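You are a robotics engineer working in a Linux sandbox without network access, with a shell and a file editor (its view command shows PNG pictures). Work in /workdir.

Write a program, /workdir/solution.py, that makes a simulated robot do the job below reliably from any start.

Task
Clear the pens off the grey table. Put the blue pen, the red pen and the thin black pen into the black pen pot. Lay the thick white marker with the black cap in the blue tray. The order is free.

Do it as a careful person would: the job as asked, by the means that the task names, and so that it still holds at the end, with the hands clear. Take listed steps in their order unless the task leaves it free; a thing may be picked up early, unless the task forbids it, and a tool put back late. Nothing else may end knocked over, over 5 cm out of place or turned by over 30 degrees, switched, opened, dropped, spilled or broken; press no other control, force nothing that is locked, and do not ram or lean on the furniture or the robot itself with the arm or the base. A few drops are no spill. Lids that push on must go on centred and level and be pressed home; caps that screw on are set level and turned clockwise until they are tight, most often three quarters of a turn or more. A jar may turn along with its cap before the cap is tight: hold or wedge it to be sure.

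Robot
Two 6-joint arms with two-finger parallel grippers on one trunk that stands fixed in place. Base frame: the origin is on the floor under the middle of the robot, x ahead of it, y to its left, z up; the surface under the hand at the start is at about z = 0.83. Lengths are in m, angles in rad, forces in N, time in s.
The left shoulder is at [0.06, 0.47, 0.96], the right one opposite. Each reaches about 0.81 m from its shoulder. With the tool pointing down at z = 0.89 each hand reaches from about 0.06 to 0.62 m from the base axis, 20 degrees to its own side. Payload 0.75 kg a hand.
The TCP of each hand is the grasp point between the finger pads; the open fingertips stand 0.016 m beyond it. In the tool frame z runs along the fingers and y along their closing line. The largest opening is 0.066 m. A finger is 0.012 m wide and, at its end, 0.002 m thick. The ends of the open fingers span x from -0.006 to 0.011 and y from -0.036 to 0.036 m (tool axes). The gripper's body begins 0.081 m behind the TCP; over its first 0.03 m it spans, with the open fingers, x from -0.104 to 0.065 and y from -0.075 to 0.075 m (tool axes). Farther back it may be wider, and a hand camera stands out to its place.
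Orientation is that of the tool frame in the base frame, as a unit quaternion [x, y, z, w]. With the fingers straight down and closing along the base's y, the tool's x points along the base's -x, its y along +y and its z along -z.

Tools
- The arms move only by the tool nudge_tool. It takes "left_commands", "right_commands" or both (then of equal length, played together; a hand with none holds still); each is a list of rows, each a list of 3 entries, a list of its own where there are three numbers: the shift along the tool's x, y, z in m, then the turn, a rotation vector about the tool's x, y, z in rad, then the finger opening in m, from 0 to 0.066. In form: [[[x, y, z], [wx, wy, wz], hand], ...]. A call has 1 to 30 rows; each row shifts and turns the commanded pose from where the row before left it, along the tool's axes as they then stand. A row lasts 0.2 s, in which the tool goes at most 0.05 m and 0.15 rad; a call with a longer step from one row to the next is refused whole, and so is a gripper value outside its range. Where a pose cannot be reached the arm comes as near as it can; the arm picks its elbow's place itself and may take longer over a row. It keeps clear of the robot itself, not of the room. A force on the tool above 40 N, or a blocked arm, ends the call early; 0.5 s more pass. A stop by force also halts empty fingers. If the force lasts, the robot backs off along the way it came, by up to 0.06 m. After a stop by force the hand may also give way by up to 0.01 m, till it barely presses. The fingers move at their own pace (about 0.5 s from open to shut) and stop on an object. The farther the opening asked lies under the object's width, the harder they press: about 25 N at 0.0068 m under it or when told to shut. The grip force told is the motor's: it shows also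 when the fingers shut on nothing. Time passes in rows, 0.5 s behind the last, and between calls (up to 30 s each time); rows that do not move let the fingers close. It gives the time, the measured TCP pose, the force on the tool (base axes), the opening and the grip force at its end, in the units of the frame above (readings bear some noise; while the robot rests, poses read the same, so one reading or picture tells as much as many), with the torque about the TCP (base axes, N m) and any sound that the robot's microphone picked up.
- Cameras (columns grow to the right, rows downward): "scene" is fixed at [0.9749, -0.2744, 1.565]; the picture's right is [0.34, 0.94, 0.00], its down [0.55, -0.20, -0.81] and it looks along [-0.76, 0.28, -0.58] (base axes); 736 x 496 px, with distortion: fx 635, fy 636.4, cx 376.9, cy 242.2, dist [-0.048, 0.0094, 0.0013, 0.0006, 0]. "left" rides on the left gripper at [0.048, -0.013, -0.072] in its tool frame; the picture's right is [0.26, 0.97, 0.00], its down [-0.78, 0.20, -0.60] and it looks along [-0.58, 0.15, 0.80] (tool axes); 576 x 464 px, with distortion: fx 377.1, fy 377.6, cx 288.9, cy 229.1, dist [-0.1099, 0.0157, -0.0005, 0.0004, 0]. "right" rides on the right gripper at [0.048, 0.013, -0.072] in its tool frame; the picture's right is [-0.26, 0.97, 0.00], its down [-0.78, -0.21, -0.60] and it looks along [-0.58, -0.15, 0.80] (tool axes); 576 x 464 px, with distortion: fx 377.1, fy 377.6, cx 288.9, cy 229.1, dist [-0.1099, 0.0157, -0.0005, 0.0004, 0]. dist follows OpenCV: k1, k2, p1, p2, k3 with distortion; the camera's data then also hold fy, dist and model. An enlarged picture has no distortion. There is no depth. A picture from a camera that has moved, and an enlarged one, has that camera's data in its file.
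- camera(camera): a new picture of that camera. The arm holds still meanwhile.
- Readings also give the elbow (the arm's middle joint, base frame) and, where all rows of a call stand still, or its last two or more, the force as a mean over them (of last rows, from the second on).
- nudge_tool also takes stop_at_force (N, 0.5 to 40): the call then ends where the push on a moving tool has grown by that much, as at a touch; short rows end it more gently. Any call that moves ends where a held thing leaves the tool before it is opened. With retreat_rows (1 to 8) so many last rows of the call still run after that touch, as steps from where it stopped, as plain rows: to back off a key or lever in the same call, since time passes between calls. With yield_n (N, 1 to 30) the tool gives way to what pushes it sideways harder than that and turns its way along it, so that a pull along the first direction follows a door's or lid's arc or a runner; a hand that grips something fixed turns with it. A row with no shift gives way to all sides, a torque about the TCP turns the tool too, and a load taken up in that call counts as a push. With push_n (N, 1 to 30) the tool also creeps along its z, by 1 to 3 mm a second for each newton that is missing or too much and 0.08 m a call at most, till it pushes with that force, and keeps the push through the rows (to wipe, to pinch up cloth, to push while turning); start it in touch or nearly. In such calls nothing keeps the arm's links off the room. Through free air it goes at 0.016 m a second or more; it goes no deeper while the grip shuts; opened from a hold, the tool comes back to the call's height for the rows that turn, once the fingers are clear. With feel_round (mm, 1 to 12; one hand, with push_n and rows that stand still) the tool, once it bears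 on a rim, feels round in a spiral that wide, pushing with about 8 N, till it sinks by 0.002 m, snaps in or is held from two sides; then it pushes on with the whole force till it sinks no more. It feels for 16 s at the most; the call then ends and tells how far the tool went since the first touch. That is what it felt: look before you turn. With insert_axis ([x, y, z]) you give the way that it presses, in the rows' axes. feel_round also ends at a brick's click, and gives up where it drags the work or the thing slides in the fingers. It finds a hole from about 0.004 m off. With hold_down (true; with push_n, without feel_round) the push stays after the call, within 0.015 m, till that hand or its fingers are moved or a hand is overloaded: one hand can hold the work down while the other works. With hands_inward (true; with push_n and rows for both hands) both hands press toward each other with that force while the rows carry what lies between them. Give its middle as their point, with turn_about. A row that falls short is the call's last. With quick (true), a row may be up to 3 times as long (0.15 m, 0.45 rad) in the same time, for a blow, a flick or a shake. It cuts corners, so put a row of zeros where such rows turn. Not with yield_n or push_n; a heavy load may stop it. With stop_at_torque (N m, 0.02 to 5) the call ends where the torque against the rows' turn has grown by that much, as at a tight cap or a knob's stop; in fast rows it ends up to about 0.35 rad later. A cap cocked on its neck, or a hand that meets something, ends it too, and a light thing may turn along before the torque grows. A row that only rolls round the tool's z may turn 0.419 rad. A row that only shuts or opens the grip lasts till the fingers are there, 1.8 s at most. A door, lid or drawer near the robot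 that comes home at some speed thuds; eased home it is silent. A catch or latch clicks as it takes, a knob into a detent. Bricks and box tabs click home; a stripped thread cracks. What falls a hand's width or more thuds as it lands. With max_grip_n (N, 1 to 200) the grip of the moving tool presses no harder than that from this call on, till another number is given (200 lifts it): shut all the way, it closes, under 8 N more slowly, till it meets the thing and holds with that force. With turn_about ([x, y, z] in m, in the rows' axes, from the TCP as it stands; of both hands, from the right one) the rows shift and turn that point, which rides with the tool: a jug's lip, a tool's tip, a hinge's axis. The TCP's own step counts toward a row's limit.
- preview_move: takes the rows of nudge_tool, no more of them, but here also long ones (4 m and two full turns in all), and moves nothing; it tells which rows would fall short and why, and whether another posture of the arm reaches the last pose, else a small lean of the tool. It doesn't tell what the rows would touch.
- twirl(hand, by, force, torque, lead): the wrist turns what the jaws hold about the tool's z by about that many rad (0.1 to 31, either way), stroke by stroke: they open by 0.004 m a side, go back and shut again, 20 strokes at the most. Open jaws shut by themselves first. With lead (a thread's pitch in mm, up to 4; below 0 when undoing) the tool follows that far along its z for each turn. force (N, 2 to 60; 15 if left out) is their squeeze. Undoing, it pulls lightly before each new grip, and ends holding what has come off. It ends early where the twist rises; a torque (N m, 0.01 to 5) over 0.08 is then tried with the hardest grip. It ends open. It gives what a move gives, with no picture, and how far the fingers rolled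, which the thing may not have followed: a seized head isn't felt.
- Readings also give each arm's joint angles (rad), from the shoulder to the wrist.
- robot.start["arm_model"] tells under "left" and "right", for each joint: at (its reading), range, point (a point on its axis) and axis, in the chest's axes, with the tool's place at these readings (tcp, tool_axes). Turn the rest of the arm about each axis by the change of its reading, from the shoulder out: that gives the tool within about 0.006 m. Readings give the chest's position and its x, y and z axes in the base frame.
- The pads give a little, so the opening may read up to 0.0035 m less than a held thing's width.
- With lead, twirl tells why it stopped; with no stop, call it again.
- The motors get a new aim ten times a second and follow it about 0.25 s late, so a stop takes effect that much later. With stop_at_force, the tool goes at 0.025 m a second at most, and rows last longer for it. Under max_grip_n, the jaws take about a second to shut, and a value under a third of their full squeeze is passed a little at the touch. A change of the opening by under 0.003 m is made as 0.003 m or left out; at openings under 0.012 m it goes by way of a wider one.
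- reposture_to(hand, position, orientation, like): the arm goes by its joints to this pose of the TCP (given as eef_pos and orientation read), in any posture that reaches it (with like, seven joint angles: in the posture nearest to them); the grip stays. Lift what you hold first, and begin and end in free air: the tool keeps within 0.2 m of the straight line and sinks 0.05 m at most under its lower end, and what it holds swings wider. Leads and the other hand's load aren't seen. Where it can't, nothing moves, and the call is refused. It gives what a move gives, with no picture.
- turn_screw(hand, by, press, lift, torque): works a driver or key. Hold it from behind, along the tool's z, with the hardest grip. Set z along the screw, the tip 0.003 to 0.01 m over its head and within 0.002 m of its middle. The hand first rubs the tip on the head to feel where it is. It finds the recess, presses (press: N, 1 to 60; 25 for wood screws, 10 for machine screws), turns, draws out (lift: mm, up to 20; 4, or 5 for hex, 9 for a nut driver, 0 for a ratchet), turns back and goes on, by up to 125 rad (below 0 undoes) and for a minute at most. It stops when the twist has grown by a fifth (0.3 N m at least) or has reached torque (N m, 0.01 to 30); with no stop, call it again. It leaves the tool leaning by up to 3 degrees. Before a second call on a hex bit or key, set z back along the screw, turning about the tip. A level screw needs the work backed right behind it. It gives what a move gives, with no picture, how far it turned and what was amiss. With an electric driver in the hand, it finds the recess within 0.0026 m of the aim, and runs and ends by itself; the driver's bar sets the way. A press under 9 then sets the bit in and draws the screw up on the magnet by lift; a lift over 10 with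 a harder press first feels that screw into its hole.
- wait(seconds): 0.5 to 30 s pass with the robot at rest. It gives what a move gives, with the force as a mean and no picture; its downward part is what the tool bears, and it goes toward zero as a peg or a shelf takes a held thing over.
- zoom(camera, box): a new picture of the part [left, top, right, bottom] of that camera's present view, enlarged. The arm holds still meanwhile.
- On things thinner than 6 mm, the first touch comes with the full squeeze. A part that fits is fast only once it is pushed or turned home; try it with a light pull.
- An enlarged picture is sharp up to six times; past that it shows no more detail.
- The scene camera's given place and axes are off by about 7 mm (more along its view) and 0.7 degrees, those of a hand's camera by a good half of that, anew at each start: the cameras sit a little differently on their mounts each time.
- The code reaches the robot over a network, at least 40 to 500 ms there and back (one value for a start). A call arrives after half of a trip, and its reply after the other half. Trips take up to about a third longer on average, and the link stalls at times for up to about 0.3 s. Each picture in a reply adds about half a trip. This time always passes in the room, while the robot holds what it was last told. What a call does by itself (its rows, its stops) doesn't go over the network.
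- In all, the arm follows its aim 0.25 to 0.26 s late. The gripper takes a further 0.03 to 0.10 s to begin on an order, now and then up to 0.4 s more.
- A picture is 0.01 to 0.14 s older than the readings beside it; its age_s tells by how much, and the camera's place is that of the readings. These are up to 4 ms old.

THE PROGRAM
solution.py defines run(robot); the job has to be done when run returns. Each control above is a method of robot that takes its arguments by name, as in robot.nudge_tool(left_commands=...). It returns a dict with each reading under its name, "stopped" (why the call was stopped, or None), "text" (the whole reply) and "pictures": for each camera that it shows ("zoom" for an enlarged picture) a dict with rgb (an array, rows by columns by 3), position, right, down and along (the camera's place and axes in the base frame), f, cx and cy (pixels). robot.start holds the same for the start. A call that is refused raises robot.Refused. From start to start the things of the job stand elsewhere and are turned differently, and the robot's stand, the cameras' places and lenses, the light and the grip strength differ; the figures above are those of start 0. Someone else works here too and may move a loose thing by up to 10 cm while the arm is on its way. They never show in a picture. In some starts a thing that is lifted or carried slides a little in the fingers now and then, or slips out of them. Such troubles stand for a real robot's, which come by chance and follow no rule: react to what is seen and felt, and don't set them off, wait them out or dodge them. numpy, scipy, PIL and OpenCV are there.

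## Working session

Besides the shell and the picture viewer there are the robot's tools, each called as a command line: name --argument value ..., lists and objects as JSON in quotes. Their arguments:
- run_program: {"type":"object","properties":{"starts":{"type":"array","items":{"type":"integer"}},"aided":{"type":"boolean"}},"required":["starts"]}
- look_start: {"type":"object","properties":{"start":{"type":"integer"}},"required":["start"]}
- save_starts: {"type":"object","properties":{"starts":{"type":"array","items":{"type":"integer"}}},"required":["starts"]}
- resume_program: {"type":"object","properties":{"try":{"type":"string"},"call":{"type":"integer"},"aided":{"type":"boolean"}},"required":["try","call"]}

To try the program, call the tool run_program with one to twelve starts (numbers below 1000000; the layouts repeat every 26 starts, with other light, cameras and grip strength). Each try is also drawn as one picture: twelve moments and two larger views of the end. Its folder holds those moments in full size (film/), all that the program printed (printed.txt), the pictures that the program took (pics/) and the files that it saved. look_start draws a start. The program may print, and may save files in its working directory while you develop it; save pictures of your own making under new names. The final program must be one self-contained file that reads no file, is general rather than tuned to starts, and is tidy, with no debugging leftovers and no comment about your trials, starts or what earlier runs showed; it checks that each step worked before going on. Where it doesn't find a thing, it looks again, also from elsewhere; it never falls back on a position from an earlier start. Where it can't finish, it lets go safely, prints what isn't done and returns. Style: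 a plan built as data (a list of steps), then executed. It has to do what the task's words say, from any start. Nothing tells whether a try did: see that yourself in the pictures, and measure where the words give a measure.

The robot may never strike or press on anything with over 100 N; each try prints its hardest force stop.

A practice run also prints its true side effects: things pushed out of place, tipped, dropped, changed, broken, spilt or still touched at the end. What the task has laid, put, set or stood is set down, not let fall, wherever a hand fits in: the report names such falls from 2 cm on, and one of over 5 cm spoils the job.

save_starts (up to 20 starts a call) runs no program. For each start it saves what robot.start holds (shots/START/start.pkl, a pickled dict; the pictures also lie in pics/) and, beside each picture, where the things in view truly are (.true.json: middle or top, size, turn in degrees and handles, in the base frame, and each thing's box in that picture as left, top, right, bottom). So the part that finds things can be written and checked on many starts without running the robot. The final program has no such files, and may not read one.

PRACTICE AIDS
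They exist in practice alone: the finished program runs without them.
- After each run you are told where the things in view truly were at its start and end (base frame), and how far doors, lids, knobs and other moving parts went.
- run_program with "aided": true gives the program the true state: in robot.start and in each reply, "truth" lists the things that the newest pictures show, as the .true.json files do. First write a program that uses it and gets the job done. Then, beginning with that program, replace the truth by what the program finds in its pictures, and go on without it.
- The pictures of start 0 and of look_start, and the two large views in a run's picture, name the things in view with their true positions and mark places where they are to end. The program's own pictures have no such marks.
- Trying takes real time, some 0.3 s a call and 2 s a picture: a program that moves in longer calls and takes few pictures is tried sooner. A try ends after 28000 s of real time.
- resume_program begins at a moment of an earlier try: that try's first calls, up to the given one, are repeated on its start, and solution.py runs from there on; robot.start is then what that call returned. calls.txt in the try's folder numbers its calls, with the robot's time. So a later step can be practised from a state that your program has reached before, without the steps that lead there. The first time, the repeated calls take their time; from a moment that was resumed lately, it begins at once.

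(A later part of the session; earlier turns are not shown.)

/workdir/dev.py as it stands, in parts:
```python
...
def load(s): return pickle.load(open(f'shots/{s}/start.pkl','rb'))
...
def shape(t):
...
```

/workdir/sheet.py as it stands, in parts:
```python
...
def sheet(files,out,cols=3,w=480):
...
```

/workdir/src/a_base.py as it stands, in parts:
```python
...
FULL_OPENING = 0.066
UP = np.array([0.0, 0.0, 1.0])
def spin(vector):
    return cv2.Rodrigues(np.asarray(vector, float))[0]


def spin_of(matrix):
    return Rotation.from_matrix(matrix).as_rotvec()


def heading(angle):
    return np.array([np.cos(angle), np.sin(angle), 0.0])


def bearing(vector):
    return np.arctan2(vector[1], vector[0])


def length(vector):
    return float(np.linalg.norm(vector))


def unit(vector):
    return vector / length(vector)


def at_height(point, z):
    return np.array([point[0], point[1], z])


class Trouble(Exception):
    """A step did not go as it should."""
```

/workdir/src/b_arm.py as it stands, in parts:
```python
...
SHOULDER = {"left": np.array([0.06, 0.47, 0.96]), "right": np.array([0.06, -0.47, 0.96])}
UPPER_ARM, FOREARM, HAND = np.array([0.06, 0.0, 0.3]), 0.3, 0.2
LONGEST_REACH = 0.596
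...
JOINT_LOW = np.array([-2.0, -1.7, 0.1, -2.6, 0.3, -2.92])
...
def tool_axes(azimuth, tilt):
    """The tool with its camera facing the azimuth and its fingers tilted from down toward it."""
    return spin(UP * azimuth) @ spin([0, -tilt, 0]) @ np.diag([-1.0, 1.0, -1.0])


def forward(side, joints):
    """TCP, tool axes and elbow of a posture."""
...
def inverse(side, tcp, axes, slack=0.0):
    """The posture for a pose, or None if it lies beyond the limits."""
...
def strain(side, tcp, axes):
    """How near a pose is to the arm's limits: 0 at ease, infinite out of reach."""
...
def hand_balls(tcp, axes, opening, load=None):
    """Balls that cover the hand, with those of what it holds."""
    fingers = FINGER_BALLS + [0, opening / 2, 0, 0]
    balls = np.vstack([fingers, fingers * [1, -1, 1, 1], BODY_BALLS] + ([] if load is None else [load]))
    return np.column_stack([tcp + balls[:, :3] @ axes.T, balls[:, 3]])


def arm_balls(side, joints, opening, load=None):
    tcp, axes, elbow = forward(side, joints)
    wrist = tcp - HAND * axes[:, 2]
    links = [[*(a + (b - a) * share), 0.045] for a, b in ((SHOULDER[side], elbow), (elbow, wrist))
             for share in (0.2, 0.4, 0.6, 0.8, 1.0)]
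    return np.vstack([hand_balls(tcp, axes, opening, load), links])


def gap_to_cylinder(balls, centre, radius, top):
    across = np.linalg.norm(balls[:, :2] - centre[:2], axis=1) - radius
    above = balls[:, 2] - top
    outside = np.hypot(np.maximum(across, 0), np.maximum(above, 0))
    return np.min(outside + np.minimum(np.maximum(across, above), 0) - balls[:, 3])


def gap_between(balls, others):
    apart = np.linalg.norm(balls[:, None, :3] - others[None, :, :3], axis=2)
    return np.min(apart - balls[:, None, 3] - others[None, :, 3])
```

```bash
cd /workdir; cat > src/c_drive.py <<'E'

# ---------------------------------------------------------------- moving an arm

class Arm:
    """One arm: its readings, the pose it was last told, and moves made of rows."""

    def __init__(self, robot, side):
        self.robot, self.side = robot, side
        self.opening = FULL_OPENING
        self.load = None
        self.read(robot.start)
        self.aim = (self.tcp, self.axes)

    def read(self, reply):
        self.tcp = np.array(reply[f"{self.side}_eef_pos"], float)
        self.axes = Rotation.from_quat(reply[f"{self.side}_orientation"]).as_matrix()
        self.width = reply[f"{self.side}_width"]
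        self.force = np.array(reply[f"{self.side}_wrist_force"], float)
        mirror = -1 if self.side == "left" else 1
        angles = np.delete(np.array(reply[f"{self.side}_joint angles"], float), 2)
        self.joints = angles * [mirror, 1, 1, mirror, 1, mirror]

    def balls(self):
        return arm_balls(self.side, self.joints, self.opening, self.load)

    def follow(self, poses, **options):
        """Play one row for each pose. Raises Trouble if the arm is stopped on the way."""
        for first in range(0, len(poses), 30):
            rows, (tcp, axes) = [], self.aim
            for next_tcp, next_axes in poses[first:first + 30]:
                rows.append([(axes.T @ (next_tcp - tcp)).tolist(),
                             spin_of(axes.T @ next_axes).tolist(), self.opening])
                tcp, axes = next_tcp, next_axes
            reply = self.robot.nudge_tool(**{f"{self.side}_commands": rows}, **options)
            self.read(reply)
            self.aim = (self.tcp, self.axes) if reply["stopped"] else (tcp, axes)
            if reply["stopped"]:
                raise Trouble(f"the {self.side} arm {reply['stopped']}")

    def line(self, tcp, axes=None, step=0.025):
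        """Go straight to a pose."""
        from_tcp, from_axes = self.aim
        turn = np.zeros(3) if axes is None else spin_of(from_axes.T @ axes)
        count = int(max(length(tcp - from_tcp) / step, length(turn) / (4 * step))) + 1
        self.follow([(from_tcp + (tcp - from_tcp) * share, from_axes @ spin(turn * share))
                     for share in np.arange(1, count + 1) / count])

    def shift(self, vector, step=0.025):
        self.line(self.aim[0] + vector, step=step)

    def settle(self, tcp, within=0.002):
        """Take out what the soft joints leave between the TCP and the place it was sent to."""
        for _ in range(3):
            miss = tcp - self.tcp
            if not within < length(miss) < 0.03:
                break
            self.shift(0.8 * miss)

    def swing(self, postures):
        """Go through finely spaced postures in rows of a moderate length."""
        poses = [forward(self.side, joints)[:2] for joints in postures]
        kept = []
        for pose, coming in zip(poses, poses[1:]):
            tcp, axes = kept[-1] if kept else self.aim
            if length(coming[0] - tcp) > 0.032 or length(spin_of(axes.T @ coming[1])) > 0.125:
                kept.append(pose)
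        self.follow(kept + poses[-1:])

    def set_fingers(self, opening):
        self.opening = opening
        self.follow([self.aim])


def raised(joints, rise):
    """The posture with the wrist higher, drawn in as far as the reach demands."""
    tcp, axes, _ = forward("left", joints)
    wrist = tcp - HAND * axes[:, 2] - SHOULDER["left"]
    height, upper = min(wrist[2] + rise, 0.45), length(UPPER_ARM)
    span = min(np.hypot(length(wrist[:2]), height), LONGEST_REACH - 0.01)
    slope = np.arcsin(height / span)
    shoulder = (np.arctan2(UPPER_ARM[2], UPPER_ARM[0]) - slope
                - np.arccos((upper ** 2 + span ** 2 - FOREARM ** 2) / (2 * upper * span)))
    pitch = np.arccos((FOREARM ** 2 + span ** 2 - upper ** 2) / (2 * FOREARM * span)) - slope
    return np.r_[joints[0], shoulder, max(pitch - shoulder + np.pi / 2, JOINT_LOW[2]), joints[3:]]


def spaced(stops, spacing):
    path = [stops[0]]
    for a, b in zip(stops, stops[1:]):
        count = int(np.abs(b - a).sum() / spacing) + 1
        path += [a + (b - a) * share for share in np.arange(1, count + 1) / count]
    return path


def route(start, goal, gap, wanted=0.035):
    """Postures from start to goal by the lowest way that keeps the wanted gap to all things."""
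    wanted = min(wanted, gap(start) - 0.004, gap(goal) - 0.004)
    ways = [[start, goal]]
    for rise in (0.04, 0.08, 0.12, 0.18, 0.25):
        high_start, high_goal = raised(start, rise), raised(goal, rise)
        ways += [[start, raised((start + goal) / 2, rise), goal], [start, high_start, high_goal, goal],
                 [start, high_start, np.r_[high_start[:3], goal[3:]], high_goal, goal],
                 [start, high_start, np.r_[high_goal[:3], start[3:]], high_goal, goal]]
    gaps = []
    for stops in ways:
        gaps.append(min(gap(joints) for joints in spaced(stops, 0.15)))
        if gaps[-1] >= wanted:
            break
    if max(gaps) < min(wanted, 0.005):
        raise Trouble("there is no clear way for the arm")
    return spaced(ways[int(np.argmax(gaps))], 0.025)

E
cat > src/log.py <<'E'

# ---- development only
import pickle, traceback
class Spy:
    def __init__(s,robot):
        s._r=robot; s.start=robot.start; s.Refused=robot.Refused; s.log=[]; s.state={}; s.truth=robot.start.get('truth',[]); s.tag=''
        s.keep('start',{},robot.start)
    def keep(s,name,kw,r):
        if 'left_eef_pos' in r: s.state={k:v for k,v in r.items() if k not in('pictures','text','truth','arm_model')}
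        if r.get('pictures'): s.truth=r.get('truth',[])
        pics={c:{**p,'rgb':cv2.imencode('.png',p['rgb'])[1]} for c,p in r.get('pictures',{}).items()}
        s.log.append(dict(name=name,tag=s.tag,kw={k:v for k,v in kw.items() if 'commands' not in k},state=s.state,pictures=pics,truth=r.get('truth'),text=r.get('text','')))
        for line in r.get('text','').split('\n'):
            if name=='nudge_tool' and not line.startswith(('time_s','left','right','chest')): print('      [%d] t=%.1f'%(len(s.log)-1,s.state['time_s']),line[:200])
    def __getattr__(s,name):
        f=getattr(s._r,name)
        def call(**kw):
            r=f(**kw); s.keep(name,kw,r); return r
        return call
_run=run
def run(robot):
    spy=Spy(robot)
    try: _run(spy)
    finally: pickle.dump(spy.log,open('log.pkl','wb'))
E
cat > src/x_aided.py <<'E'
r_=np.radians
PINCH=np.array([.005,0,.0125]); SIGHT={'left':unit(np.array([-.58,.15,.8])),'right':unit(np.array([-.58,-.15,.8]))}
class Job:
    def __init__(s,robot):
        s.robot=robot; s.arms={h:Arm(robot,h) for h in SHOULDER}; s.T={}; s.full=0
        P=[t for t in robot.start['truth'] if t['name']=='pen']
        for n,t in zip(('blue','black','red'),P): s.T[n]=t
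        s.update(robot.start)
    def update(s,r):
        for t in r['truth']:
            if t['name']=='pen':
                n=min(('blue','black','red'),key=lambda n:length(np.array(s.T[n]['centre'])-t['centre']) if n!=getattr(s,'held',None) else .012); s.T[n]=t
            elif t['name'] in('pen pot','marker pen'): s.T[t['name']]=t
            elif t['name']=='blue tray': s.T['tray']={'centre':t.get('centre',t.get('top')),'yaw':t['yaw']}
        s.pot=np.array(s.T['pen pot']['centre'])
    def pic(s,c,tag):
        s.robot.tag=tag; r=s.robot.camera(camera=c); s.update(r); return r
    def other(s,a): return s.arms['left' if a.side=='right' else 'right']
    def gap(s,balls,a,table=True):
        g=min(gap_to_cylinder(balls,s.pot,.06 if s.full else .04,.98 if s.full else .925),.62-np.max(balls[:,0]+balls[:,3]))
        if table: g=min(g,np.min(balls[:,2]-balls[:,3])-.85,gap_between(balls,s.other(a).balls())-.02)
        return g
    def travel(s,a,p,R):
        q=inverse(a.side,p,R,.1); st=inverse(a.side,*a.aim,.25)
        a.swing(route(st,q,lambda j:s.gap(arm_balls(a.side,j,a.opening,a.load),a)))
    def park(s,a):
        y=SHOULDER[a.side][1]; s.travel(a,np.array([.3,y*.95,1.12]),tool_axes(0,0))
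    def insertions(s,h,a):
        for o,l in product((-75,-60,-45,-30,-15,15,30,45,60,75),(8,0,-10,-20)):
            A=bearing(s.pot-SHOULDER[h])+r_(o); Q=tool_axes(A+np.pi,-r_(90-a-l))
            k=max(strain(h,at_height(s.pot,z)+heading(A)*.114*np.sin(r_(l))-Q@PINCH,Q) for z in(.95,1.09))+abs(l-8)/20+.3*(1-np.cos(A))
            yield k,A,l,Q
    def choose(s,n):
        t=s.T[n]; c=np.array(t['centre']); best=(np.inf,); pen=n!='marker pen'
        for h,e,a,b in product(SHOULDER if pen else ['right'],(0,np.pi),(35,25,15) if pen else (0,15),(0,10,-10)):
            az=r_(t['yaw'])+e; R=spin(heading(az)*r_(b))@tool_axes(az,r_(a)); p=c-(.043 if pen else 0)*heading(az)-R@PINCH
            k=strain(h,p,R)+.3*strain(h,p-R[:,2]*.1,R)+abs(a-35*pen)/20+abs(b)/10
            if not k<best[0]: continue
            g=min(s.gap(hand_balls(p-R[:,2]*d,R,.04),None,False) for d in(0,.05,.1))
            k+=max(0,1-g/.03)**2*3
            if pen: k+=min(i[0] for i in s.insertions(h,a))
            if k<best[0]: best=(k,h,az,a,b,p,R)
        return best
    def pick(s,n):
        for attempt in range(4):
            s.pic('scene','find '+n); k,h,az,a,b,p,R=s.choose(n); c=np.array(s.T[n]['centre']); arm=s.arms[h]
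            print(n,h,'cost %.1f'%k,'tilt',a,b); s.park(s.other(arm)); arm.opening=.04 if n!='marker pen' else .048
            s.travel(arm,p-R[:,2]*.1,R); s.pic(h,'far '+n)
            arm.line(p-R[:,2]*.03); arm.settle(p-R[:,2]*.03); s.pic(h,'near '+n)
            if length(s.T[n]['centre']-c)>.01: print('MOVED',c,s.T[n]['centre']); arm.line(p-R[:,2]*.1); continue
            arm.shift(p+UP*.008-arm.tcp); 
            for i in range(12):
                z=arm.tcp[2]; arm.shift(-UP*.003)
                if z-arm.tcp[2]<.0008 and arm.tcp[2]-arm.aim[0][2]>.002 and arm.tcp[2]<p[2]+.012: break
            print('  touch dz %.1f lag %.1f steps %d'%((arm.tcp[2]-p[2])*1000,(arm.tcp[2]-arm.aim[0][2])*1000,i),arm.force,np.round((arm.tcp-p)*1000,1))
            arm.shift(UP*.005); s.pic(h,'down '+n)
            arm.set_fingers(0); s.held=n; print('  width',arm.width,arm.force); s.pic(h,'shut '+n)
            try: arm.line(p-R[:,2]*.03+UP*.07)
            except Trouble as e: print(e)
            s.pic(h,'lifted '+n); print('  width',arm.width)
            if arm.width>.003: return arm,a,R.T@heading(az)
            s.held=None; arm.set_fingers(.04)
    def tell(s,arm,n,d,tag):
        s.pic('scene',tag+' '+n); t=s.T[n]; off=.043 if n!='marker pen' else 0
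        print('  ',tag,'centre err',np.round((t['centre']-(arm.tcp+arm.axes@(PINCH+d*off)))*1000,1),'pred dir',np.round(arm.axes@d,2),{k:v for k,v in t.items() if k not in('name','size')},arm.width)
    def observe(s,o,holder_balls,A):
        best=(np.inf,)
        for az,tilt in product(r_(np.arange(-180,180,15)),r_([10,0,20])):
            R=tool_axes(az,tilt); p=at_height(s.pot,.97)-R@SIGHT[o.side]*.3; k=strain(o.side,p,R)+abs(tilt-r_(10))*3+max(0,np.cos(az-A)+.3)*3
            if k<best[0]:
                b=arm_balls(o.side,inverse(o.side,p,R),.066); k+=max(0,1-gap_between(b,holder_balls)/.1)*5+max(0,1-s.gap(b,None,False)/.03)*5
                if k<best[0]: best=(k,p,R,az)
        print('  observer cost %.1f az %.0f A %.0f'%(best[0],np.degrees(best[3]),np.degrees(A))); o.opening=.066; s.travel(o,*best[1:3])
    def pen(s,n):
        arm,a,d=s.pick(n); arm.load=np.array([[*(PINCH+d*t),.008] for t in(.03,.06,.09,.114)]); s.tell(arm,n,d,'lifted')
        k,A,l,Q=min(s.insertions(arm.side,a),key=lambda i:i[0]); print('  insert cost %.1f lean %d'%(k,l)); o=s.other(arm)
        tipto=lambda z:at_height(s.pot,z)-Q@(PINCH+d*.114)
        s.observe(o,arm_balls(arm.side,inverse(arm.side,tipto(.975),Q,.1),0),A); s.pic(o.side,'bg '+n)
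        s.travel(arm,tipto(.98),Q); arm.settle(tipto(.98)); s.tell(arm,n,d,'hover'); s.pic(o.side,'hover '+n); s.pic(arm.side,'stub '+n)
        for z in(.93,.89,.86,.845,.838):
            arm.line(tipto(z)-heading(A)*(.98-z)*.07*np.sign(l),step=.015); print('    ',z,np.round((arm.tcp-arm.aim[0])*1000,1),arm.force)
        s.tell(arm,n,d,'in'); s.pic(o.side,'in '+n)
        arm.set_fingers(.025); arm.load=None; s.tell(arm,n,d,'open'); s.full=1
        arm.line(arm.aim[0]-Q[:,2]*.07+UP*.02); s.tell(arm,n,d,'back'); s.held=None; s.pic(o.side,'done '+n); print('   pot',s.T['pen pot'])
        s.park(arm); s.park(o)
    def marker(s):
        n='marker pen'; arm,a,d=s.pick(n); arm.load=np.array([[*(PINCH+d*t),.012] for t in(-.06,-.03,.03,.06)]); t=s.T['tray']
        c=at_height(t['centre'],.841)
        k,R=min(((strain('right',c-R@PINCH,R),R) for R in[tool_axes(r_(t['yaw']+e),r_(a)) for e in(90,-90,70,-70,110,-110)]),key=lambda i:i[0])
        p=c-R@PINCH; s.travel(arm,p+UP*.1,R); s.tell(arm,n,d,'hover'); s.pic('right','hover tray'); arm.line(p+UP*.04); s.pic('right','low tray');arm.line(p+UP*.005)
        for i in range(12):
            z=arm.tcp[2]; arm.shift(-UP*.003)
            if z-arm.tcp[2]<.0008 and arm.tcp[2]-arm.aim[0][2]>.002 and arm.tcp[2]<p[2]+.012: break
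        print('  touch dz %.1f lag %.1f steps %d'%((arm.tcp[2]-p[2])*1000,(arm.tcp[2]-arm.aim[0][2])*1000,i),arm.force)
        arm.shift(UP*.006); arm.set_fingers(.04); arm.load=None; arm.line(p+UP*.15); s.tell(arm,n,d,'done'); s.held=None; s.pic('right','done tray')
def run(robot):
    j=Job(robot)
    for a in j.arms.values(): j.park(a)
    j.marker()
    for n in('red','black','blue'): j.pen(n)
    j.pic('scene','end')
E
cat src/a_base.py src/b_arm.py src/c_drive.py src/x_aided.py src/log.py > solution.py; python3 -c "import solution"
```

```text
(no output)
```

run_program --starts '[0]' --aided true

```text
start 0: the program crashed; ended at 270 s after 236 calls; force stops 0; side effects: none; picture: runs/006_start0/film.png
truly, at the start (base frame, m): pen middle [0.224, 0.343, 0.835], turned -75.0 degrees; pen pot middle [0.263, 0.16, 0.878], turned 178.0 degrees; pen middle [0.42, 0.293, 0.835], turned 95.0 degrees; pen middle [0.394, -0.003, 0.835], turned 26.0 degrees; marker pen middle [0.371, -0.1, 0.839], turned 25.0 degrees; blue tray top [0.312, -0.311, 0.832], turned 163.0 degrees; blue tray middle [0.312, -0.311, 0.841], turned 163.0 degrees; blank pink-grip toothbrush middle [0.572, 0.171, 0.843], turned 0.0 degrees; blank green-grip toothbrush middle [0.577, 0.209, 0.843], turned 0.0 degrees; blank orange-grip toothbrush middle [0.575, 0.133, 0.843], turned -1.0 degrees; blank toothbrush middle [0.572, 0.247, 0.843], turned -1.0 degrees; grey tray middle [0.575, 0.19, 0.841], turned -90.0 degrees
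truly, at the end (base frame, m): pen middle [0.224, 0.343, 0.835], turned -75.0 degrees; pen pot middle [0.263, 0.16, 0.878], turned 178.0 degrees; pen middle [0.267, 0.167, 0.893], turned 29.0 degrees; pen middle [0.264, 0.152, 0.893], turned 58.0 degrees; marker pen middle [0.319, -0.304, 0.844], turned -106.0 degrees; blue tray top [0.303, -0.309, 0.832], turned 163.0 degrees; blue tray middle [0.303, -0.309, 0.841], turned 163.0 degrees; sponge middle [0.52, -0.44, 0.846]; belt switch middle [0.54, -0.635, 0.9], turned to 0.0 degrees (shut 0.0, open 60.0); hex key middle [0.525, -0.53, 0.832], turned -10.0 degrees; belt speed dial middle [0.54, -0.7, 0.9], turned to 0.0 degrees (shut 0.0, open 120.0)
truly, parts that move: belt switch turns from 0 (shut) to 60 (open) degrees: 0 at the start, 0 to 0 on the way, 0 at the end; belt speed dial turns from 0 (shut) to 120 (open) degrees: 0 at the start, 0 to 0 on the way, 0 at the end; lamp switch turns from 0 (shut) to 60 (open) degrees: 60 at the start, 60 to 60 on the way, 60 at the end
width 0.0081 [ 1.1 -1.4  2.4]
  width 0.0081
   lifted centre err [ 2.  -0.2 -0.5] pred dir [ 0.08 -1.    0.01] {'centre': [0.417, 0.307, 0.918], 'yaw': 94.0, 'tilt': 1, 'foot_top_z': [0.912, 0.924]} 0.0081
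  insert cost 0.0 lean 8
  observer cost 0.8 az 105 A 3
   hover centre err [-5.1 -4.4 -2.3] pred dir [-0.14  0.01 -0.99] {'centre': [0.267, 0.158, 1.046], 'yaw': -9.0, 'tilt': 82, 'foot_top_z': [0.975, 1.117]} 0.0081
     0.93 [0.1 1.1 7.7] [ 0.9 -1.3  6.4]
     0.89 [0.3 1.5 6. ] [-0.7 -2.2  5.9]
     0.86 [0.5 0.8 6.6] [ 0.2 -1.3  7.4]
     0.845 [1.  0.1 6.4] [-1.  -1.6  6.5]
     0.838 [1.1 0.4 7.7] [-0.6 -2.1  6.7]
   in centre err [-5.4 -4.  -4.1] pred dir [-0.13 -0.02 -0.99] {'centre': [0.259, 0.156, 0.912], 'yaw': 4.0, 'tilt': 82, 'foot_top_z': [0.841, 0.983]} 0.008
   open centre err [  2.8   6.6 -22.1] pred dir [-0.13 -0.02 -0.99] {'centre': [0.267, 0.167, 0.893], 'yaw': 29.0, 'tilt': 57, 'foot_top_z': [0.831, 0.955]} 0.025
   back centre err [ 54.6   6.9 -74.7] pred dir [-0.13  0.01 -0.99] {'centre': [0.267, 0.167, 0.893], 'yaw': 29.0, 'tilt': 57, 'foot_top_z': [0.831, 0.955]} 0.025
   pot {'name': 'pen pot', 'centre': [0.263, 0.16, 0.878], 'size': [0.08, 0.078, 0.095], 'yaw': 178.0, 'tilt': 0, 'foot_top_z': [0.83, 0.925]}
blue left cost 0.0 tilt 35 0
  touch dz 34.6 lag 100.1 steps 11 [-4.6  0.3  4.7] [-5.  19.6 34.6]
  width 0.0 [ 0.  -4.  -8.8]
  width 0.0
blue left cost 0.0 tilt 35 0
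  touch dz 25.4 lag 153.3 steps 11 [-3.9  1.3  6.1] [-0.3  6.5 25.4]
  width 0.0 [  3.    0.8 -10.5]
  width 0.0
blue left cost 0.0 tilt 35 0
  touch dz 19.7 lag 200.4 steps 11 [-1.9  1.9  5.7] [ 2.   0.6 19.7]
  width 0.0 [ 3.4  1.8 -9.6]
  width 0.0
blue left cost 0.0 tilt 35 0
  touch dz 25.9 lag 253.8 steps 11 [-4.3  1.2  5.9] [-1.4  3.4 25.9]
  width 0.0 [  4.5   1.8 -11. ]
  width 0.0
Traceback (most recent call last):
  File "solution.py", line 377, in run
    try: _run(spy)
         ~~~~^^^^^
  File "solution.py", line 353, in run
    for n in('red','black','blue'): j.pen(n)
                                    ~~~~~^^^
  File "solution.py", line 328, in pen
    arm,a,d=s.pick(n); arm.load=np.array([[*(PINCH+d*t),.008] for t in(.03,.06,.09,.114)]); s.tell(arm,n,d,'lifted')
    ^^^^^^^
TypeError: cannot unpack non-iterable NoneType object
```

```bash
cd /workdir; head -42 runs/006_start0/printed.txt | cut -c1-220; cat > lg.py <<'E'
import pickle,cv2,numpy as np,glob
def log(run):
    L=pickle.load(open(glob.glob(f'runs/{int(run):03d}_*/log.pkl')[0],'rb'))
    return L
def pic(e,c=None):
    c=c or next(iter(e['pictures'])); p=dict(e['pictures'][c]); p['rgb']=cv2.imdecode(p['rgb'],1); return p
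def show(run,idx,cols=4,w=380):
    from sheet import sheet
    L=log(run); ims=[]
    for i in idx:
        im=pic(L[i])['rgb'][:,:,::-1].copy(); cv2.putText(im,f"{i} {L[i]['tag']}",(5,22),0,.8,(0,255,255),2); ims.append(im)
    sheet(ims,'tmp/s.png',cols,w)
E
python3 -c "
from lg import *
L=log(6)
print([(i,e['tag'],list(e['pictures'])[0]) for i,e in enumerate(L) if e['pictures'] and 'scene' not in e['pictures']][:36])
k=[i for i,e in enumerate(L) if 'blue' in e['tag']][0]
for e in L[k:k+8]: print(e['name'],e['tag'],e['state']['left_eef_pos'],e['state']['left_joint angles'],[l for l in e['text'].split('\n') if 'row' in l])
"
```

```text
marker pen right cost 0.0 tilt 0 0
MOVED [ 0.371 -0.1    0.839] [0.286, -0.07, 0.84]
marker pen right cost 0.0 tilt 0 0
  touch dz -1.0 lag 12.7 steps 3 [ 1.7  0.6 13.3] [ 0.6  1.1 -1. ]
  width 0.0157 [-6.1 -8.9  2.1]
  width 0.0157
   hover centre err [5.7 1.8 4.6] pred dir [-0.28 -0.96  0.  ] {'centre': [0.318, -0.307, 0.943], 'yaw': -107.0, 'tilt': 70, 'foot_top_z': [0.928, 0.957]} 0.0157
  touch dz -1.9 lag 11.1 steps 5 [-3.1 -0.9 21.4]
   done centre err [   9.6    7.8 -138.1] pred dir [-0.3  -0.96  0.01] {'centre': [0.319, -0.304, 0.844], 'yaw': -106.0, 'tilt': 108, 'foot_top_z': [0.831, 0.857]} 0.0397
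red right cost 0.8 tilt 35 0
  touch dz 0.4 lag 9.7 steps 3 [-5.5 -8.4  8. ] [-1.3  4.3  0.4]
  width 0.0085 [ -5.5 -11.3   1.9]
  width 0.0085
   lifted centre err [-0.8  6.2  2.7] pred dir [ 0.91  0.42 -0.03] {'centre': [0.378, -0.008, 0.913], 'yaw': 25.0, 'tilt': 45, 'foot_top_z': [0.903, 0.922]} 0.0085
  insert cost 0.8 lean 0
  observer cost 0.2 az -75 A 42
   hover centre err [-1.5  8.9  3.7] pred dir [ 0.  0. -1.] {'centre': [0.262, 0.168, 1.056], 'yaw': 18.0, 'tilt': 92, 'foot_top_z': [0.985, 1.127]} 0.0085
     0.93 [ 0.3  2.  -2.5] [ 1.2 11.9  4.9]
     0.89 [-0.3  2.   8. ] [0.3 2.6 5.8]
     0.86 [1.  0.8 7.5] [-0.6  3.1  5.1]
     0.845 [0.9 0.6 8.3] [-0.6  3.   5.5]
     0.838 [1.  1.  8.4] [-0.2  3.8  5.6]
   in centre err [-4.4 10.6  4.4] pred dir [ 0.01  0.01 -1.  ] {'centre': [0.26, 0.172, 0.922], 'yaw': 25.0, 'tilt': 93, 'foot_top_z': [0.85, 0.993]} 0.0085
   open centre err [ -3.2  -7.3 -22.8] pred dir [ 0.01  0.01 -1.  ] {'centre': [0.261, 0.154, 0.893], 'yaw': 53.0, 'tilt': 104, 'foot_top_z': [0.83, 0.955]} 0.0255
   back centre err [ 37.5  30.2 -59.4] pred dir [ 0.   -0.03 -1.  ] {'centre': [0.261, 0.154, 0.893], 'yaw': 52.0, 'tilt': 105, 'foot_top_z': [0.83, 0.955]} 0.0255
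   pot {'name': 'pen pot', 'centre': [0.263, 0.16, 0.878], 'size': [0.08, 0.078, 0.095], 'yaw': 178.0, 'tilt': 0, 'foot_top_z': [0.83, 0.925]}
black left cost 0.0 tilt 35 0
  touch dz 1.7 lag 8.3 steps 2 [ 3.6  3.2 12.5] [ 0.6 -0.9  1.7]
  width 0.0081 [ 1.1 -1.4  2.4]
  width 0.0081
   lifted centre err [ 2.  -0.2 -0.5] pred dir [ 0.08 -1.    0.01] {'centre': [0.417, 0.307, 0.918], 'yaw': 94.0, 'tilt': 1, 'foot_top_z': [0.912, 0.924]} 0.0081
  insert cost 0.0 lean 8
  observer cost 0.8 az 105 A 3
   hover centre err [-5.1 -4.4 -2.3] pred dir [-0.14  0.01 -0.99] {'centre': [0.267, 0.158, 1.046], 'yaw': -9.0, 'tilt': 82, 'foot_top_z': [0.975, 1.117]} 0.0081
     0.93 [0.1 1.1 7.7] [ 0.9 -1.3  6.4]
     0.89 [0.3 1.5 6. ] [-0.7 -2.2  5.9]
     0.86 [0.5 0.8 6.6] [ 0.2 -1.3  7.4]
     0.845 [1.  0.1 6.4] [-1.  -1.6  6.5]
     0.838 [1.1 0.4 7.7] [-0.6 -2.1  6.7]
   in centre err [-5.4 -4.  -4.1] pred dir [-0.13 -0.02 -0.99] {'centre': [0.259, 0.156, 0.912], 'yaw': 4.0, 'tilt': 82, 'foot_top_z': [0.841, 0.983]} 0.008
   open centre err [  2.8   6.6 -22.1] pred dir [-0.13 -0.02 -0.99] {'centre': [0.267, 0.167, 0.893], 'yaw': 29.0, 'tilt': 57, 'foot_top_z': [0.831, 0.955]} 0.025
   back centre err [ 54.6   6.9 -74.7] pred dir [-0.13  0.01 -0.99] {'centre': [0.267, 0.167, 0.893], 'yaw': 29.0, 'tilt': 57, 'foot_top_z': [0.831, 0.955]} 0.025
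[(6, 'far marker pen', 'right'), (9, 'near marker pen', 'right'), (14, 'far marker pen', 'right'), (17, 'near marker pen', 'right'), (24, 'down marker pen', 'right'), (26, 'shut marker pen', 'right'), (28, 'lifted marker pen', 'right'), (31, 'hover tray', 'right'), (33, 'low tray', 'right'), (45, 'done tray', 'right'), (49, 'far red', 'right'), (53, 'near red', 'right'), (60, 'down red', 'right'), (62, 'shut red', 'right'), (64, 'lifted red', 'right'), (67, 'bg red', 'left'), (71, 'hover red', 'left'), (72, 'stub red', 'right'), (79, 'in red', 'left'), (84, 'done red', 'left'), (91, 'far black', 'left'), (94, 'near black', 'left'), (100, 'down black', 'left'), (102, 'shut black', 'left'), (104, 'lifted black', 'left'), (107, 'bg black', 'right'), (114, 'hover black', 'right'), (115, 'stub black', 'left'), (122, 'in black', 'right'), (127, 'done black', 'right'), (133, 'far blue', 'left'), (138, 'near blue', 'left'), (153, 'down blue', 'left'), (155, 'shut blue', 'left'), (157, 'lifted blue', 'left'), (162, 'far blue', 'left')]
camera find blue [0.3013, 0.4483, 1.1149] [0.082, -0.36, 0.0, 1.754, 0.009, 1.765, 0.079] []
nudge_tool find blue [0.3013, 0.4484, 1.1153] [0.082, -0.361, 0.0, 1.752, 0.009, 1.765, 0.079] []
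nudge_tool find blue [0.1975, 0.4409, 0.9325] [-0.654, -0.616, 0.0, 2.69, 0.576, 1.382, -2.171] []
camera far blue [0.1975, 0.4409, 0.9325] [-0.654, -0.616, 0.0, 2.69, 0.576, 1.382, -2.171] []
nudge_tool far blue [0.2084, 0.408, 0.8844] [-0.408, -0.501, 0.0, 2.824, 0.731, 1.049, -2.176] ["left hand out of reach, approached as far as the arm can: row 3 (row 3: the arm would meet the robot's body; short by 0.009 m and 0.0 rad)"]
nudge_tool far blue [0.2083, 0.4079, 0.8836] [-0.407, -0.499, 0.0, 2.826, 0.733, 1.045, -2.176] ["left hand out of reach, approached as far as the arm can: row 1 (row 1: the arm would meet the robot's body; short by 0.01 m and 0.0 rad)"]
nudge_tool far blue [0.2081, 0.4078, 0.8835] [-0.407, -0.499, 0.0, 2.827, 0.733, 1.045, -2.176] ["left hand out of reach, approached as far as the arm can: row 1 (row 1: the arm would meet the robot's body; short by 0.009 m and 0.0 rad)"]
nudge_tool far blue [0.2079, 0.4077, 0.8834] [-0.405, -0.499, 0.0, 2.827, 0.733, 1.044, -2.176] ["left hand out of reach, approached as far as the arm can: row 1 (row 1: the arm would meet the robot's body; short by 0.009 m and 0.0 rad)"]
```

```bash
cd /workdir; python3 -c "
from lg import *
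show(6,[14,17,24,33,49,53,60,64,71,72,84,114,115,122,127,45])"
```

```text
(no output)
```

View /workdir/tmp/s.png

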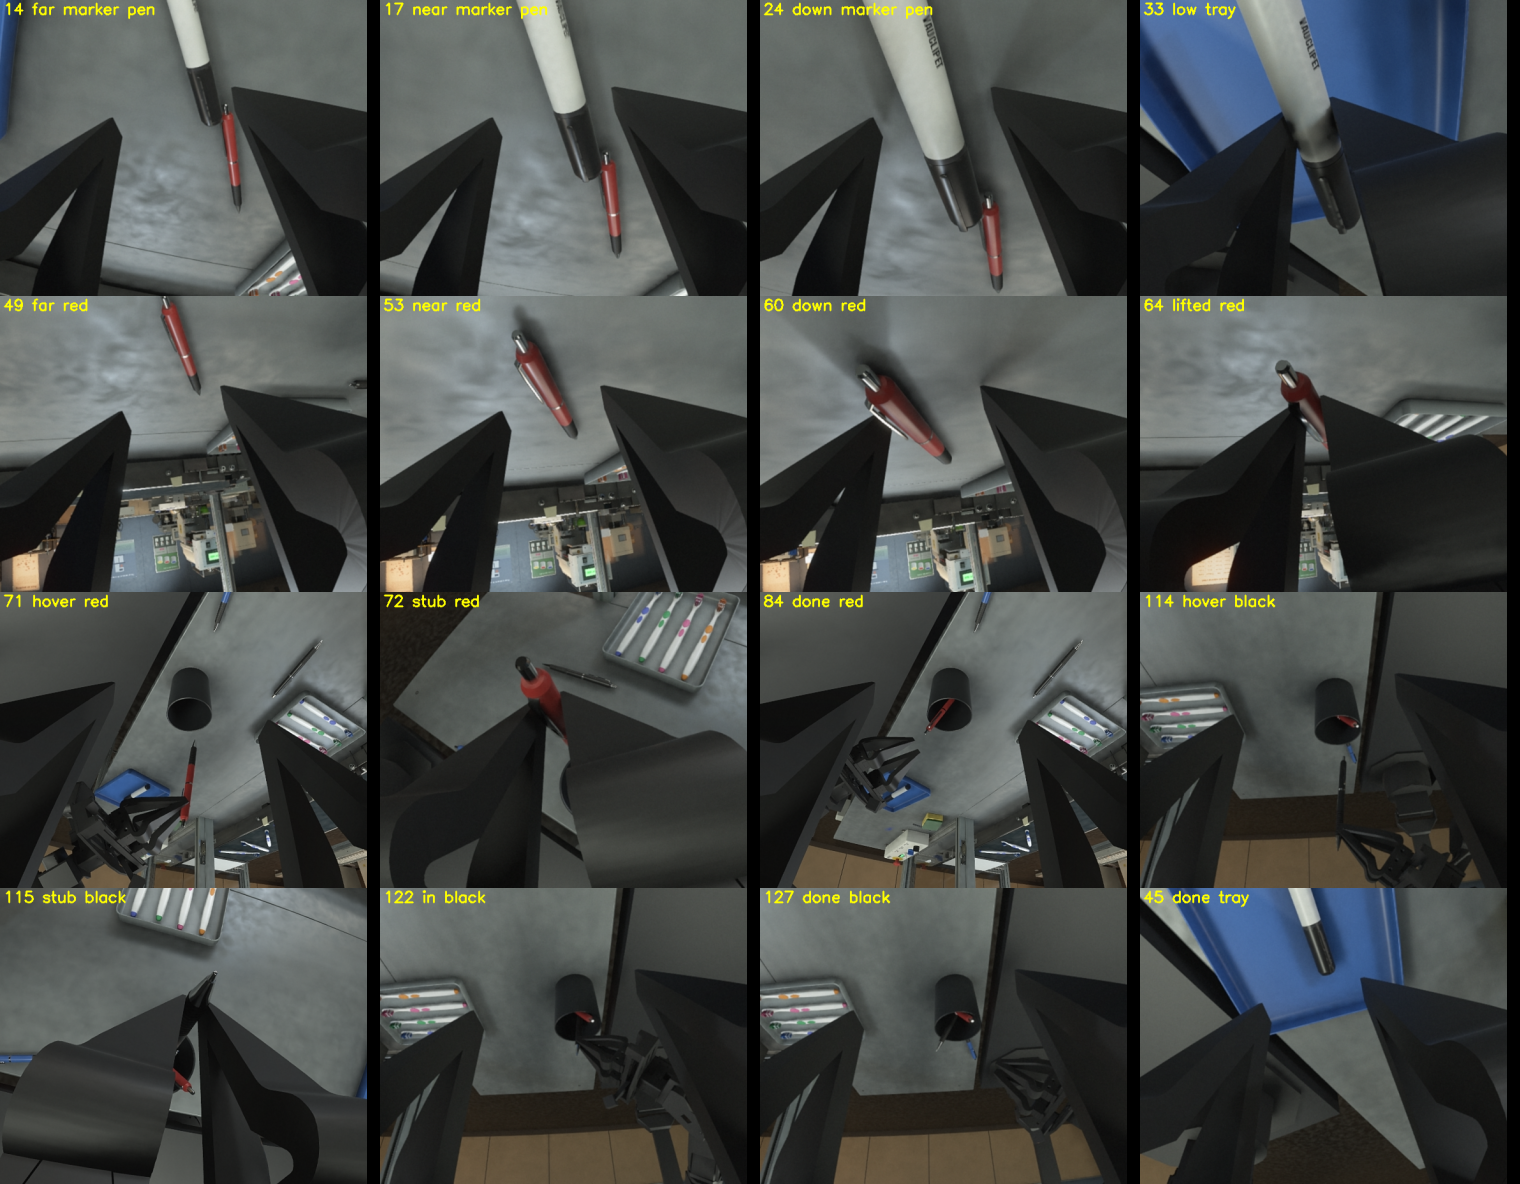

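```bash
cd /workdir; python3 - <<'E'
s=open('src/c_drive.py').read()
s=s.replace('''            self.aim = (self.tcp, self.axes) if reply["stopped"] else (tcp, axes)
            if reply["stopped"]:
                raise Trouble(f"the {self.side} arm {reply['stopped']}")
''','''            halted = reply["stopped"] or ("fell short" if "out of reach" in reply["text"] else None)
            self.aim = (self.tcp, self.axes) if halted else (tcp, axes)
            if halted:
                raise Trouble(f"the {self.side} arm {halted}")
''')
open('src/c_drive.py','w').write(s)
s=open('src/x_aided.py').read()
s=s.replace("        if table: g=min(","        for sh in SHOULDER.values(): g=min(g,gap_to_cylinder(balls[:-10] if table or len(balls)>24 else balls,sh,.085,1.02))\n        if table: g=min(")
s=s.replace("(35,25,15) if pen else (0,15)","(35,25,15) if pen else (15,5,25)").replace("abs(a-35*pen)/20","abs(a-15-20*pen)/20")
s=s.replace("            k+=max(0,1-g/.03)**2*3\n","            k+=max(0,1-g/.03)**2*3+max(0,.23-p[0])*50\n")
s=s.replace("s.travel(arm,p-R[:,2]*.1,R); s.pic(h,'far '+n)","s.travel(arm,p-R[:,2]*.09-heading(az)*.025,R); s.pic(h,'far '+n)")
s=s.replace("s.observe(o,arm_balls(arm.side,inverse(arm.side,tipto(.975),Q,.1),0),A); s.pic(o.side,'bg '+n)","s.observe(o,arm_balls(arm.side,inverse(arm.side,tipto(.975),Q,.1),0),A); s.pic(o.side,'bg '+n); box=s.box(); s.zoom(box,'bg '+n)")
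s=s.replace("s.pic(o.side,'hover '+n);","s.pic(o.side,'hover '+n); s.zoom(box,'hover '+n);")
s=s.replace("for z in(.93,.89,.86,.845,.838):","for z in(.93,.89,.86,.845,.838,.832,.826,.82):").replace("print('    ',z,np.round((arm.tcp-arm.aim[0])*1000,1),arm.force)","print('    ',z,np.round((arm.tcp-arm.aim[0])*1000,1),arm.force)\n            if arm.tcp[2]-arm.aim[0][2]>.014: break")
s=s.replace("    def other(s,a)","""    def box(s):
        p=s.robot.start['pictures']['scene']; X=np.array([[*(s.pot[:2]+[i*.09,j*.09]),z] for i in(-1,1) for j in(-1,1) for z in(.83,1.1)])-p['position']
        uv=np.c_[X@p['right'],X@p['down']]/(X@p['along'])[:,None]*p['f']+[p['cx'],p['cy']]; H,W=p['rgb'].shape[:2]
        return np.clip(np.r_[uv.min(0),uv.max(0)],0,[W,H,W,H]).astype(int).tolist()
    def zoom(s,box,tag): s.robot.tag=tag; s.robot.zoom(camera='scene',box=box)
    def other(s,a)""")
s=s.replace("arm.shift(UP*.005); s.pic(h,'down '+n)","arm.shift(UP*(.005 if n!='marker pen' else .014)); s.pic(h,'down '+n)")
s=s.replace("def run(robot):","def run(robot):\n  try: run2(robot)\n  except Exception as e: print('FAIL',repr(e))\n  print('\\n'*3+'.'*3000)\ndef run2(robot):")
open('src/x_aided.py','w').write(s)
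E
cat src/a_base.py src/b_arm.py src/c_drive.py src/x_aided.py src/log.py > solution.py; python3 -c "import solution"
```

```text
(no output)
```

run_program --starts '[10,13,17,23]' --aided true

```text
start 10: the program ran to its end; ended at 223 s after 180 calls; force stops 0; side effects: none; picture: runs/007_start10/film.png
truly, at the start (base frame, m): pen middle [0.311, 0.128, 0.835], turned -149.0 degrees; pen pot middle [0.339, 0.002, 0.878], turned -64.0 degrees; pen middle [0.428, 0.252, 0.835], turned 69.0 degrees; pen middle [0.461, -0.005, 0.835], turned 74.0 degrees; marker pen middle [0.387, -0.222, 0.839], turned 130.0 degrees; blue tray top [0.345, -0.433, 0.832], turned 158.0 degrees; blue tray middle [0.345, -0.433, 0.841], turned 158.0 degrees; blank pink-grip toothbrush middle [0.622, 0.071, 0.843], turned 0.0 degrees; blank toothbrush middle [0.622, 0.147, 0.843], turned -1.0 degrees; blank green-grip toothbrush middle [0.627, 0.109, 0.843], turned 0.0 degrees
truly, at the end (base frame, m): pen middle [0.342, -0.014, 0.895], turned 167.0 degrees; pen pot middle [0.339, 0.002, 0.878], turned -64.0 degrees; pen middle [0.35, 0.003, 0.893], turned 45.0 degrees; pen middle [0.34, 0.016, 0.895], turned 29.0 degrees; marker pen middle [0.345, -0.424, 0.843], turned -114.0 degrees; blue tray top [0.345, -0.433, 0.832], turned 158.0 degrees; blue tray middle [0.345, -0.433, 0.841], turned 158.0 degrees; sponge middle [0.57, -0.54, 0.846]; hex key middle [0.575, -0.63, 0.832], turned -10.0 degrees
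................................................................................................................................................................................................................................................................................................................................................................................................................................................................................................................................................................................................................................................................................................................................................................................................................................................................................................................................................................................................................................................................................................................................................................................................................................................................................................................................................................................................................................................................................................................................................................................................................................................................................................................................................................................................................................................................................................................................................................................................................................................................................................................................................................................................................................................................................................................................................................................................................................................................................................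...................................................................................................

start 13: the program ran to its end; ended at 206 s after 187 calls; force stops 0; side effects: none; picture: runs/007_start13/film.png
truly, at the start (base frame, m): pen middle [0.327, 0.347, 0.835], turned -146.0 degrees; pen pot middle [0.263, 0.005, 0.878], turned 13.0 degrees; pen middle [0.289, 0.202, 0.835], turned -82.0 degrees; pen middle [0.365, -0.197, 0.835], turned -61.0 degrees; marker pen middle [0.237, -0.131, 0.839], turned -131.0 degrees; blue tray top [0.288, -0.406, 0.832], turned 88.0 degrees; sponge middle [0.52, -0.49, 0.846]; blue tray middle [0.288, -0.406, 0.841], turned 88.0 degrees; hex key middle [0.525, -0.58, 0.832], turned -10.0 degrees; blank pink-grip toothbrush middle [0.572, 0.121, 0.843], turned 0.0 degrees; blank orange-grip toothbrush middle [0.575, 0.083, 0.843], turned -1.0 degrees; blank green-grip toothbrush middle [0.577, 0.159, 0.843], turned 0.0 degrees; grey tray middle [0.575, 0.14, 0.841], turned -90.0 degrees; blank toothbrush middle [0.572, 0.197, 0.843], turned -1.0 degrees
truly, at the end (base frame, m): pen middle [0.268, 0.007, 0.896], turned -2.0 degrees; pen pot middle [0.265, 0.005, 0.878], turned 14.0 degrees; pen middle [0.275, -0.003, 0.893], turned -168.0 degrees; pen middle [0.265, 0.024, 0.899], turned 97.0 degrees; marker pen middle [0.293, -0.409, 0.843], turned 156.0 degrees; blue tray top [0.285, -0.41, 0.832], turned 88.0 degrees; blue tray middle [0.285, -0.41, 0.841], turned 88.0 degrees; sponge middle [0.52, -0.49, 0.846]; hex key middle [0.525, -0.58, 0.832], turned -10.0 degrees; belt switch middle [0.54, -0.685, 0.9], turned to 0.0 degrees (shut 0.0, open 60.0)
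truly, parts that move: belt switch turns from 0 (shut) to 60 (open) degrees: 0 at the start, 0 to 0 on the way, 0 at the end; belt speed dial turns from 0 (shut) to 120 (open) degrees: 0 at the start, 0 to 0 on the way, 0 at the end
......................................................................................................................................................................................................................................................................................................................................................................................................................................................................................................................................................................................................................................................................................................................................................................................................................................................................................................................................................................................................................................................................................................................................................................................................................................................................................................................................................................................................................................................................................................................................................................................................................................................................................................................................................................................................................................................................................................................................................................................................................................................................................................................................................................................................................................................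.............................................................................................................................................................................................................................................................................................................................................

start 17: the program ran to its end; ended at 206 s after 191 calls; force stops 0; side effects: none; picture: runs/007_start17/film.png
truly, at the start (base frame, m): pen middle [0.26, 0.139, 0.835], turned 119.0 degrees; pen pot middle [0.406, 0.029, 0.878], turned -171.0 degrees; pen middle [0.431, 0.266, 0.835], turned -162.0 degrees; pen middle [0.233, -0.155, 0.835], turned -93.0 degrees; marker pen middle [0.369, -0.172, 0.839], turned -80.0 degrees; blue tray top [0.341, -0.398, 0.832], turned 6.0 degrees; blue tray middle [0.341, -0.398, 0.841], turned 6.0 degrees; blank pink-grip toothbrush middle [0.572, 0.071, 0.843], turned 0.0 degrees; blank toothbrush middle [0.572, 0.147, 0.843], turned -1.0 degrees; blank green-grip toothbrush middle [0.577, 0.109, 0.843], turned 0.0 degrees; blank orange-grip toothbrush middle [0.575, 0.033, 0.843], turned -1.0 degrees; grey tray middle [0.575, 0.09, 0.841], turned -90.0 degrees
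truly, at the end (base frame, m): pen middle [0.417, 0.037, 0.894], turned -13.0 degrees; pen pot middle [0.406, 0.029, 0.878], turned -171.0 degrees; pen middle [0.43, 0.026, 0.902], turned -33.0 degrees; pen middle [0.411, 0.023, 0.893], turned 157.0 degrees; marker pen middle [0.346, -0.398, 0.843], turned 98.0 degrees; blue tray top [0.341, -0.398, 0.832], turned 6.0 degrees; blue tray middle [0.341, -0.398, 0.841], turned 6.0 degrees; sponge middle [0.52, -0.54, 0.846]; hex key middle [0.525, -0.63, 0.832], turned -10.0 degrees; belt switch middle [0.54, -0.735, 0.9], turned to 0.0 degrees (shut 0.0, open 60.0)
truly, parts that move: belt switch turns from 0 (shut) to 60 (open) degrees: 0 at the start, 0 to 0 on the way, 0 at the end
.................................................................................................................................................................................................................................................................................................................................................................................................................................................................................................................................................................................................................................................................................................................................................................................................................................................................................................................................................................................................................................................................................................................................................................................................................................................................................................................................................................................................................................................................................................................................................................................................................................................................................................................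..................................................................................................................................................................................................................................................................................................................................................................................................................................................................................................................................................................................................................................................................................................................................................................................................................................................................................

start 23: the program ran to its end; ended at 196 s after 163 calls; force stops 0; side effects: none; picture: runs/007_start23/film.png
truly, at the start (base frame, m): pen middle [0.332, 0.317, 0.835], turned -96.0 degrees; pen pot middle [0.328, 0.101, 0.878], turned -16.0 degrees; pen middle [0.389, 0.292, 0.835], turned 108.0 degrees; pen middle [0.418, -0.102, 0.835], turned -9.0 degrees; marker pen middle [0.265, -0.007, 0.839], turned 149.0 degrees; blue tray top [0.326, -0.322, 0.832], turned 0.0 degrees; blue tray middle [0.326, -0.322, 0.841], turned 0.0 degrees; blank pink-grip toothbrush middle [0.572, 0.171, 0.843], turned 0.0 degrees; blank green-grip toothbrush middle [0.577, 0.209, 0.843], turned 0.0 degrees; blank toothbrush middle [0.572, 0.247, 0.843], turned -1.0 degrees; blank orange-grip toothbrush middle [0.575, 0.133, 0.843], turned -1.0 degrees; grey tray middle [0.575, 0.19, 0.841], turned -90.0 degrees
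truly, at the end (base frame, m): pen middle [0.316, 0.364, 0.834], turned -98.0 degrees; pen pot middle [0.328, 0.101, 0.878], turned -16.0 degrees; pen middle [0.339, 0.098, 0.905], turned -1.0 degrees; pen middle [0.354, 0.098, 0.904], turned 178.0 degrees; marker pen middle [0.318, -0.324, 0.842], turned 96.0 degrees; blue tray top [0.311, -0.326, 0.832], turned 0.0 degrees; blank toothbrush middle [0.572, 0.247, 0.843], turned -1.0 degrees; blue tray middle [0.311, -0.326, 0.841], turned 0.0 degrees; blank green-grip toothbrush middle [0.577, 0.209, 0.843], turned 0.0 degrees; grey tray middle [0.575, 0.19, 0.841], turned -90.0 degrees; blank pink-grip toothbrush middle [0.572, 0.171, 0.843], turned 0.0 degrees; sponge middle [0.52, -0.44, 0.846]; blank orange-grip toothbrush middle [0.575, 0.133, 0.843], turned -1.0 degrees; belt switch middle [0.54, -0.635, 0.9], turned to 0.0 degrees (shut 0.0, open 60.0); hex key middle [0.525, -0.53, 0.832], turned -10.0 degrees; lamp switch middle [0.54, -0.765, 0.9], turned to 60.0 degrees (shut 0.0, open 60.0)
truly, parts that move: belt switch turns from 0 (shut) to 60 (open) degrees: 0 at the start, 0 to 0 on the way, 0 at the end; belt speed dial turns from 0 (shut) to 120 (open) degrees: 0 at the start, 0 to 0 on the way, 0 at the end; lamp switch turns from 0 (shut) to 60 (open) degrees: 60 at the start, 60 to 60 on the way, 60 at the end
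................................................................................................................................................................................................................................................................................................................................................................................................................................................................................................................................................................................................................................................................................................................................................................................................................................................................................................................................................................................................................................................................................................................................................................................................................................................................................................................................................................................................................................................................................................................................................................................................................................................................................................................................................................................................................................................................................................................................................................................................................................................................................................................................................................................................................................................................................................................................................................................................................................................................................................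...................................................................................................
```

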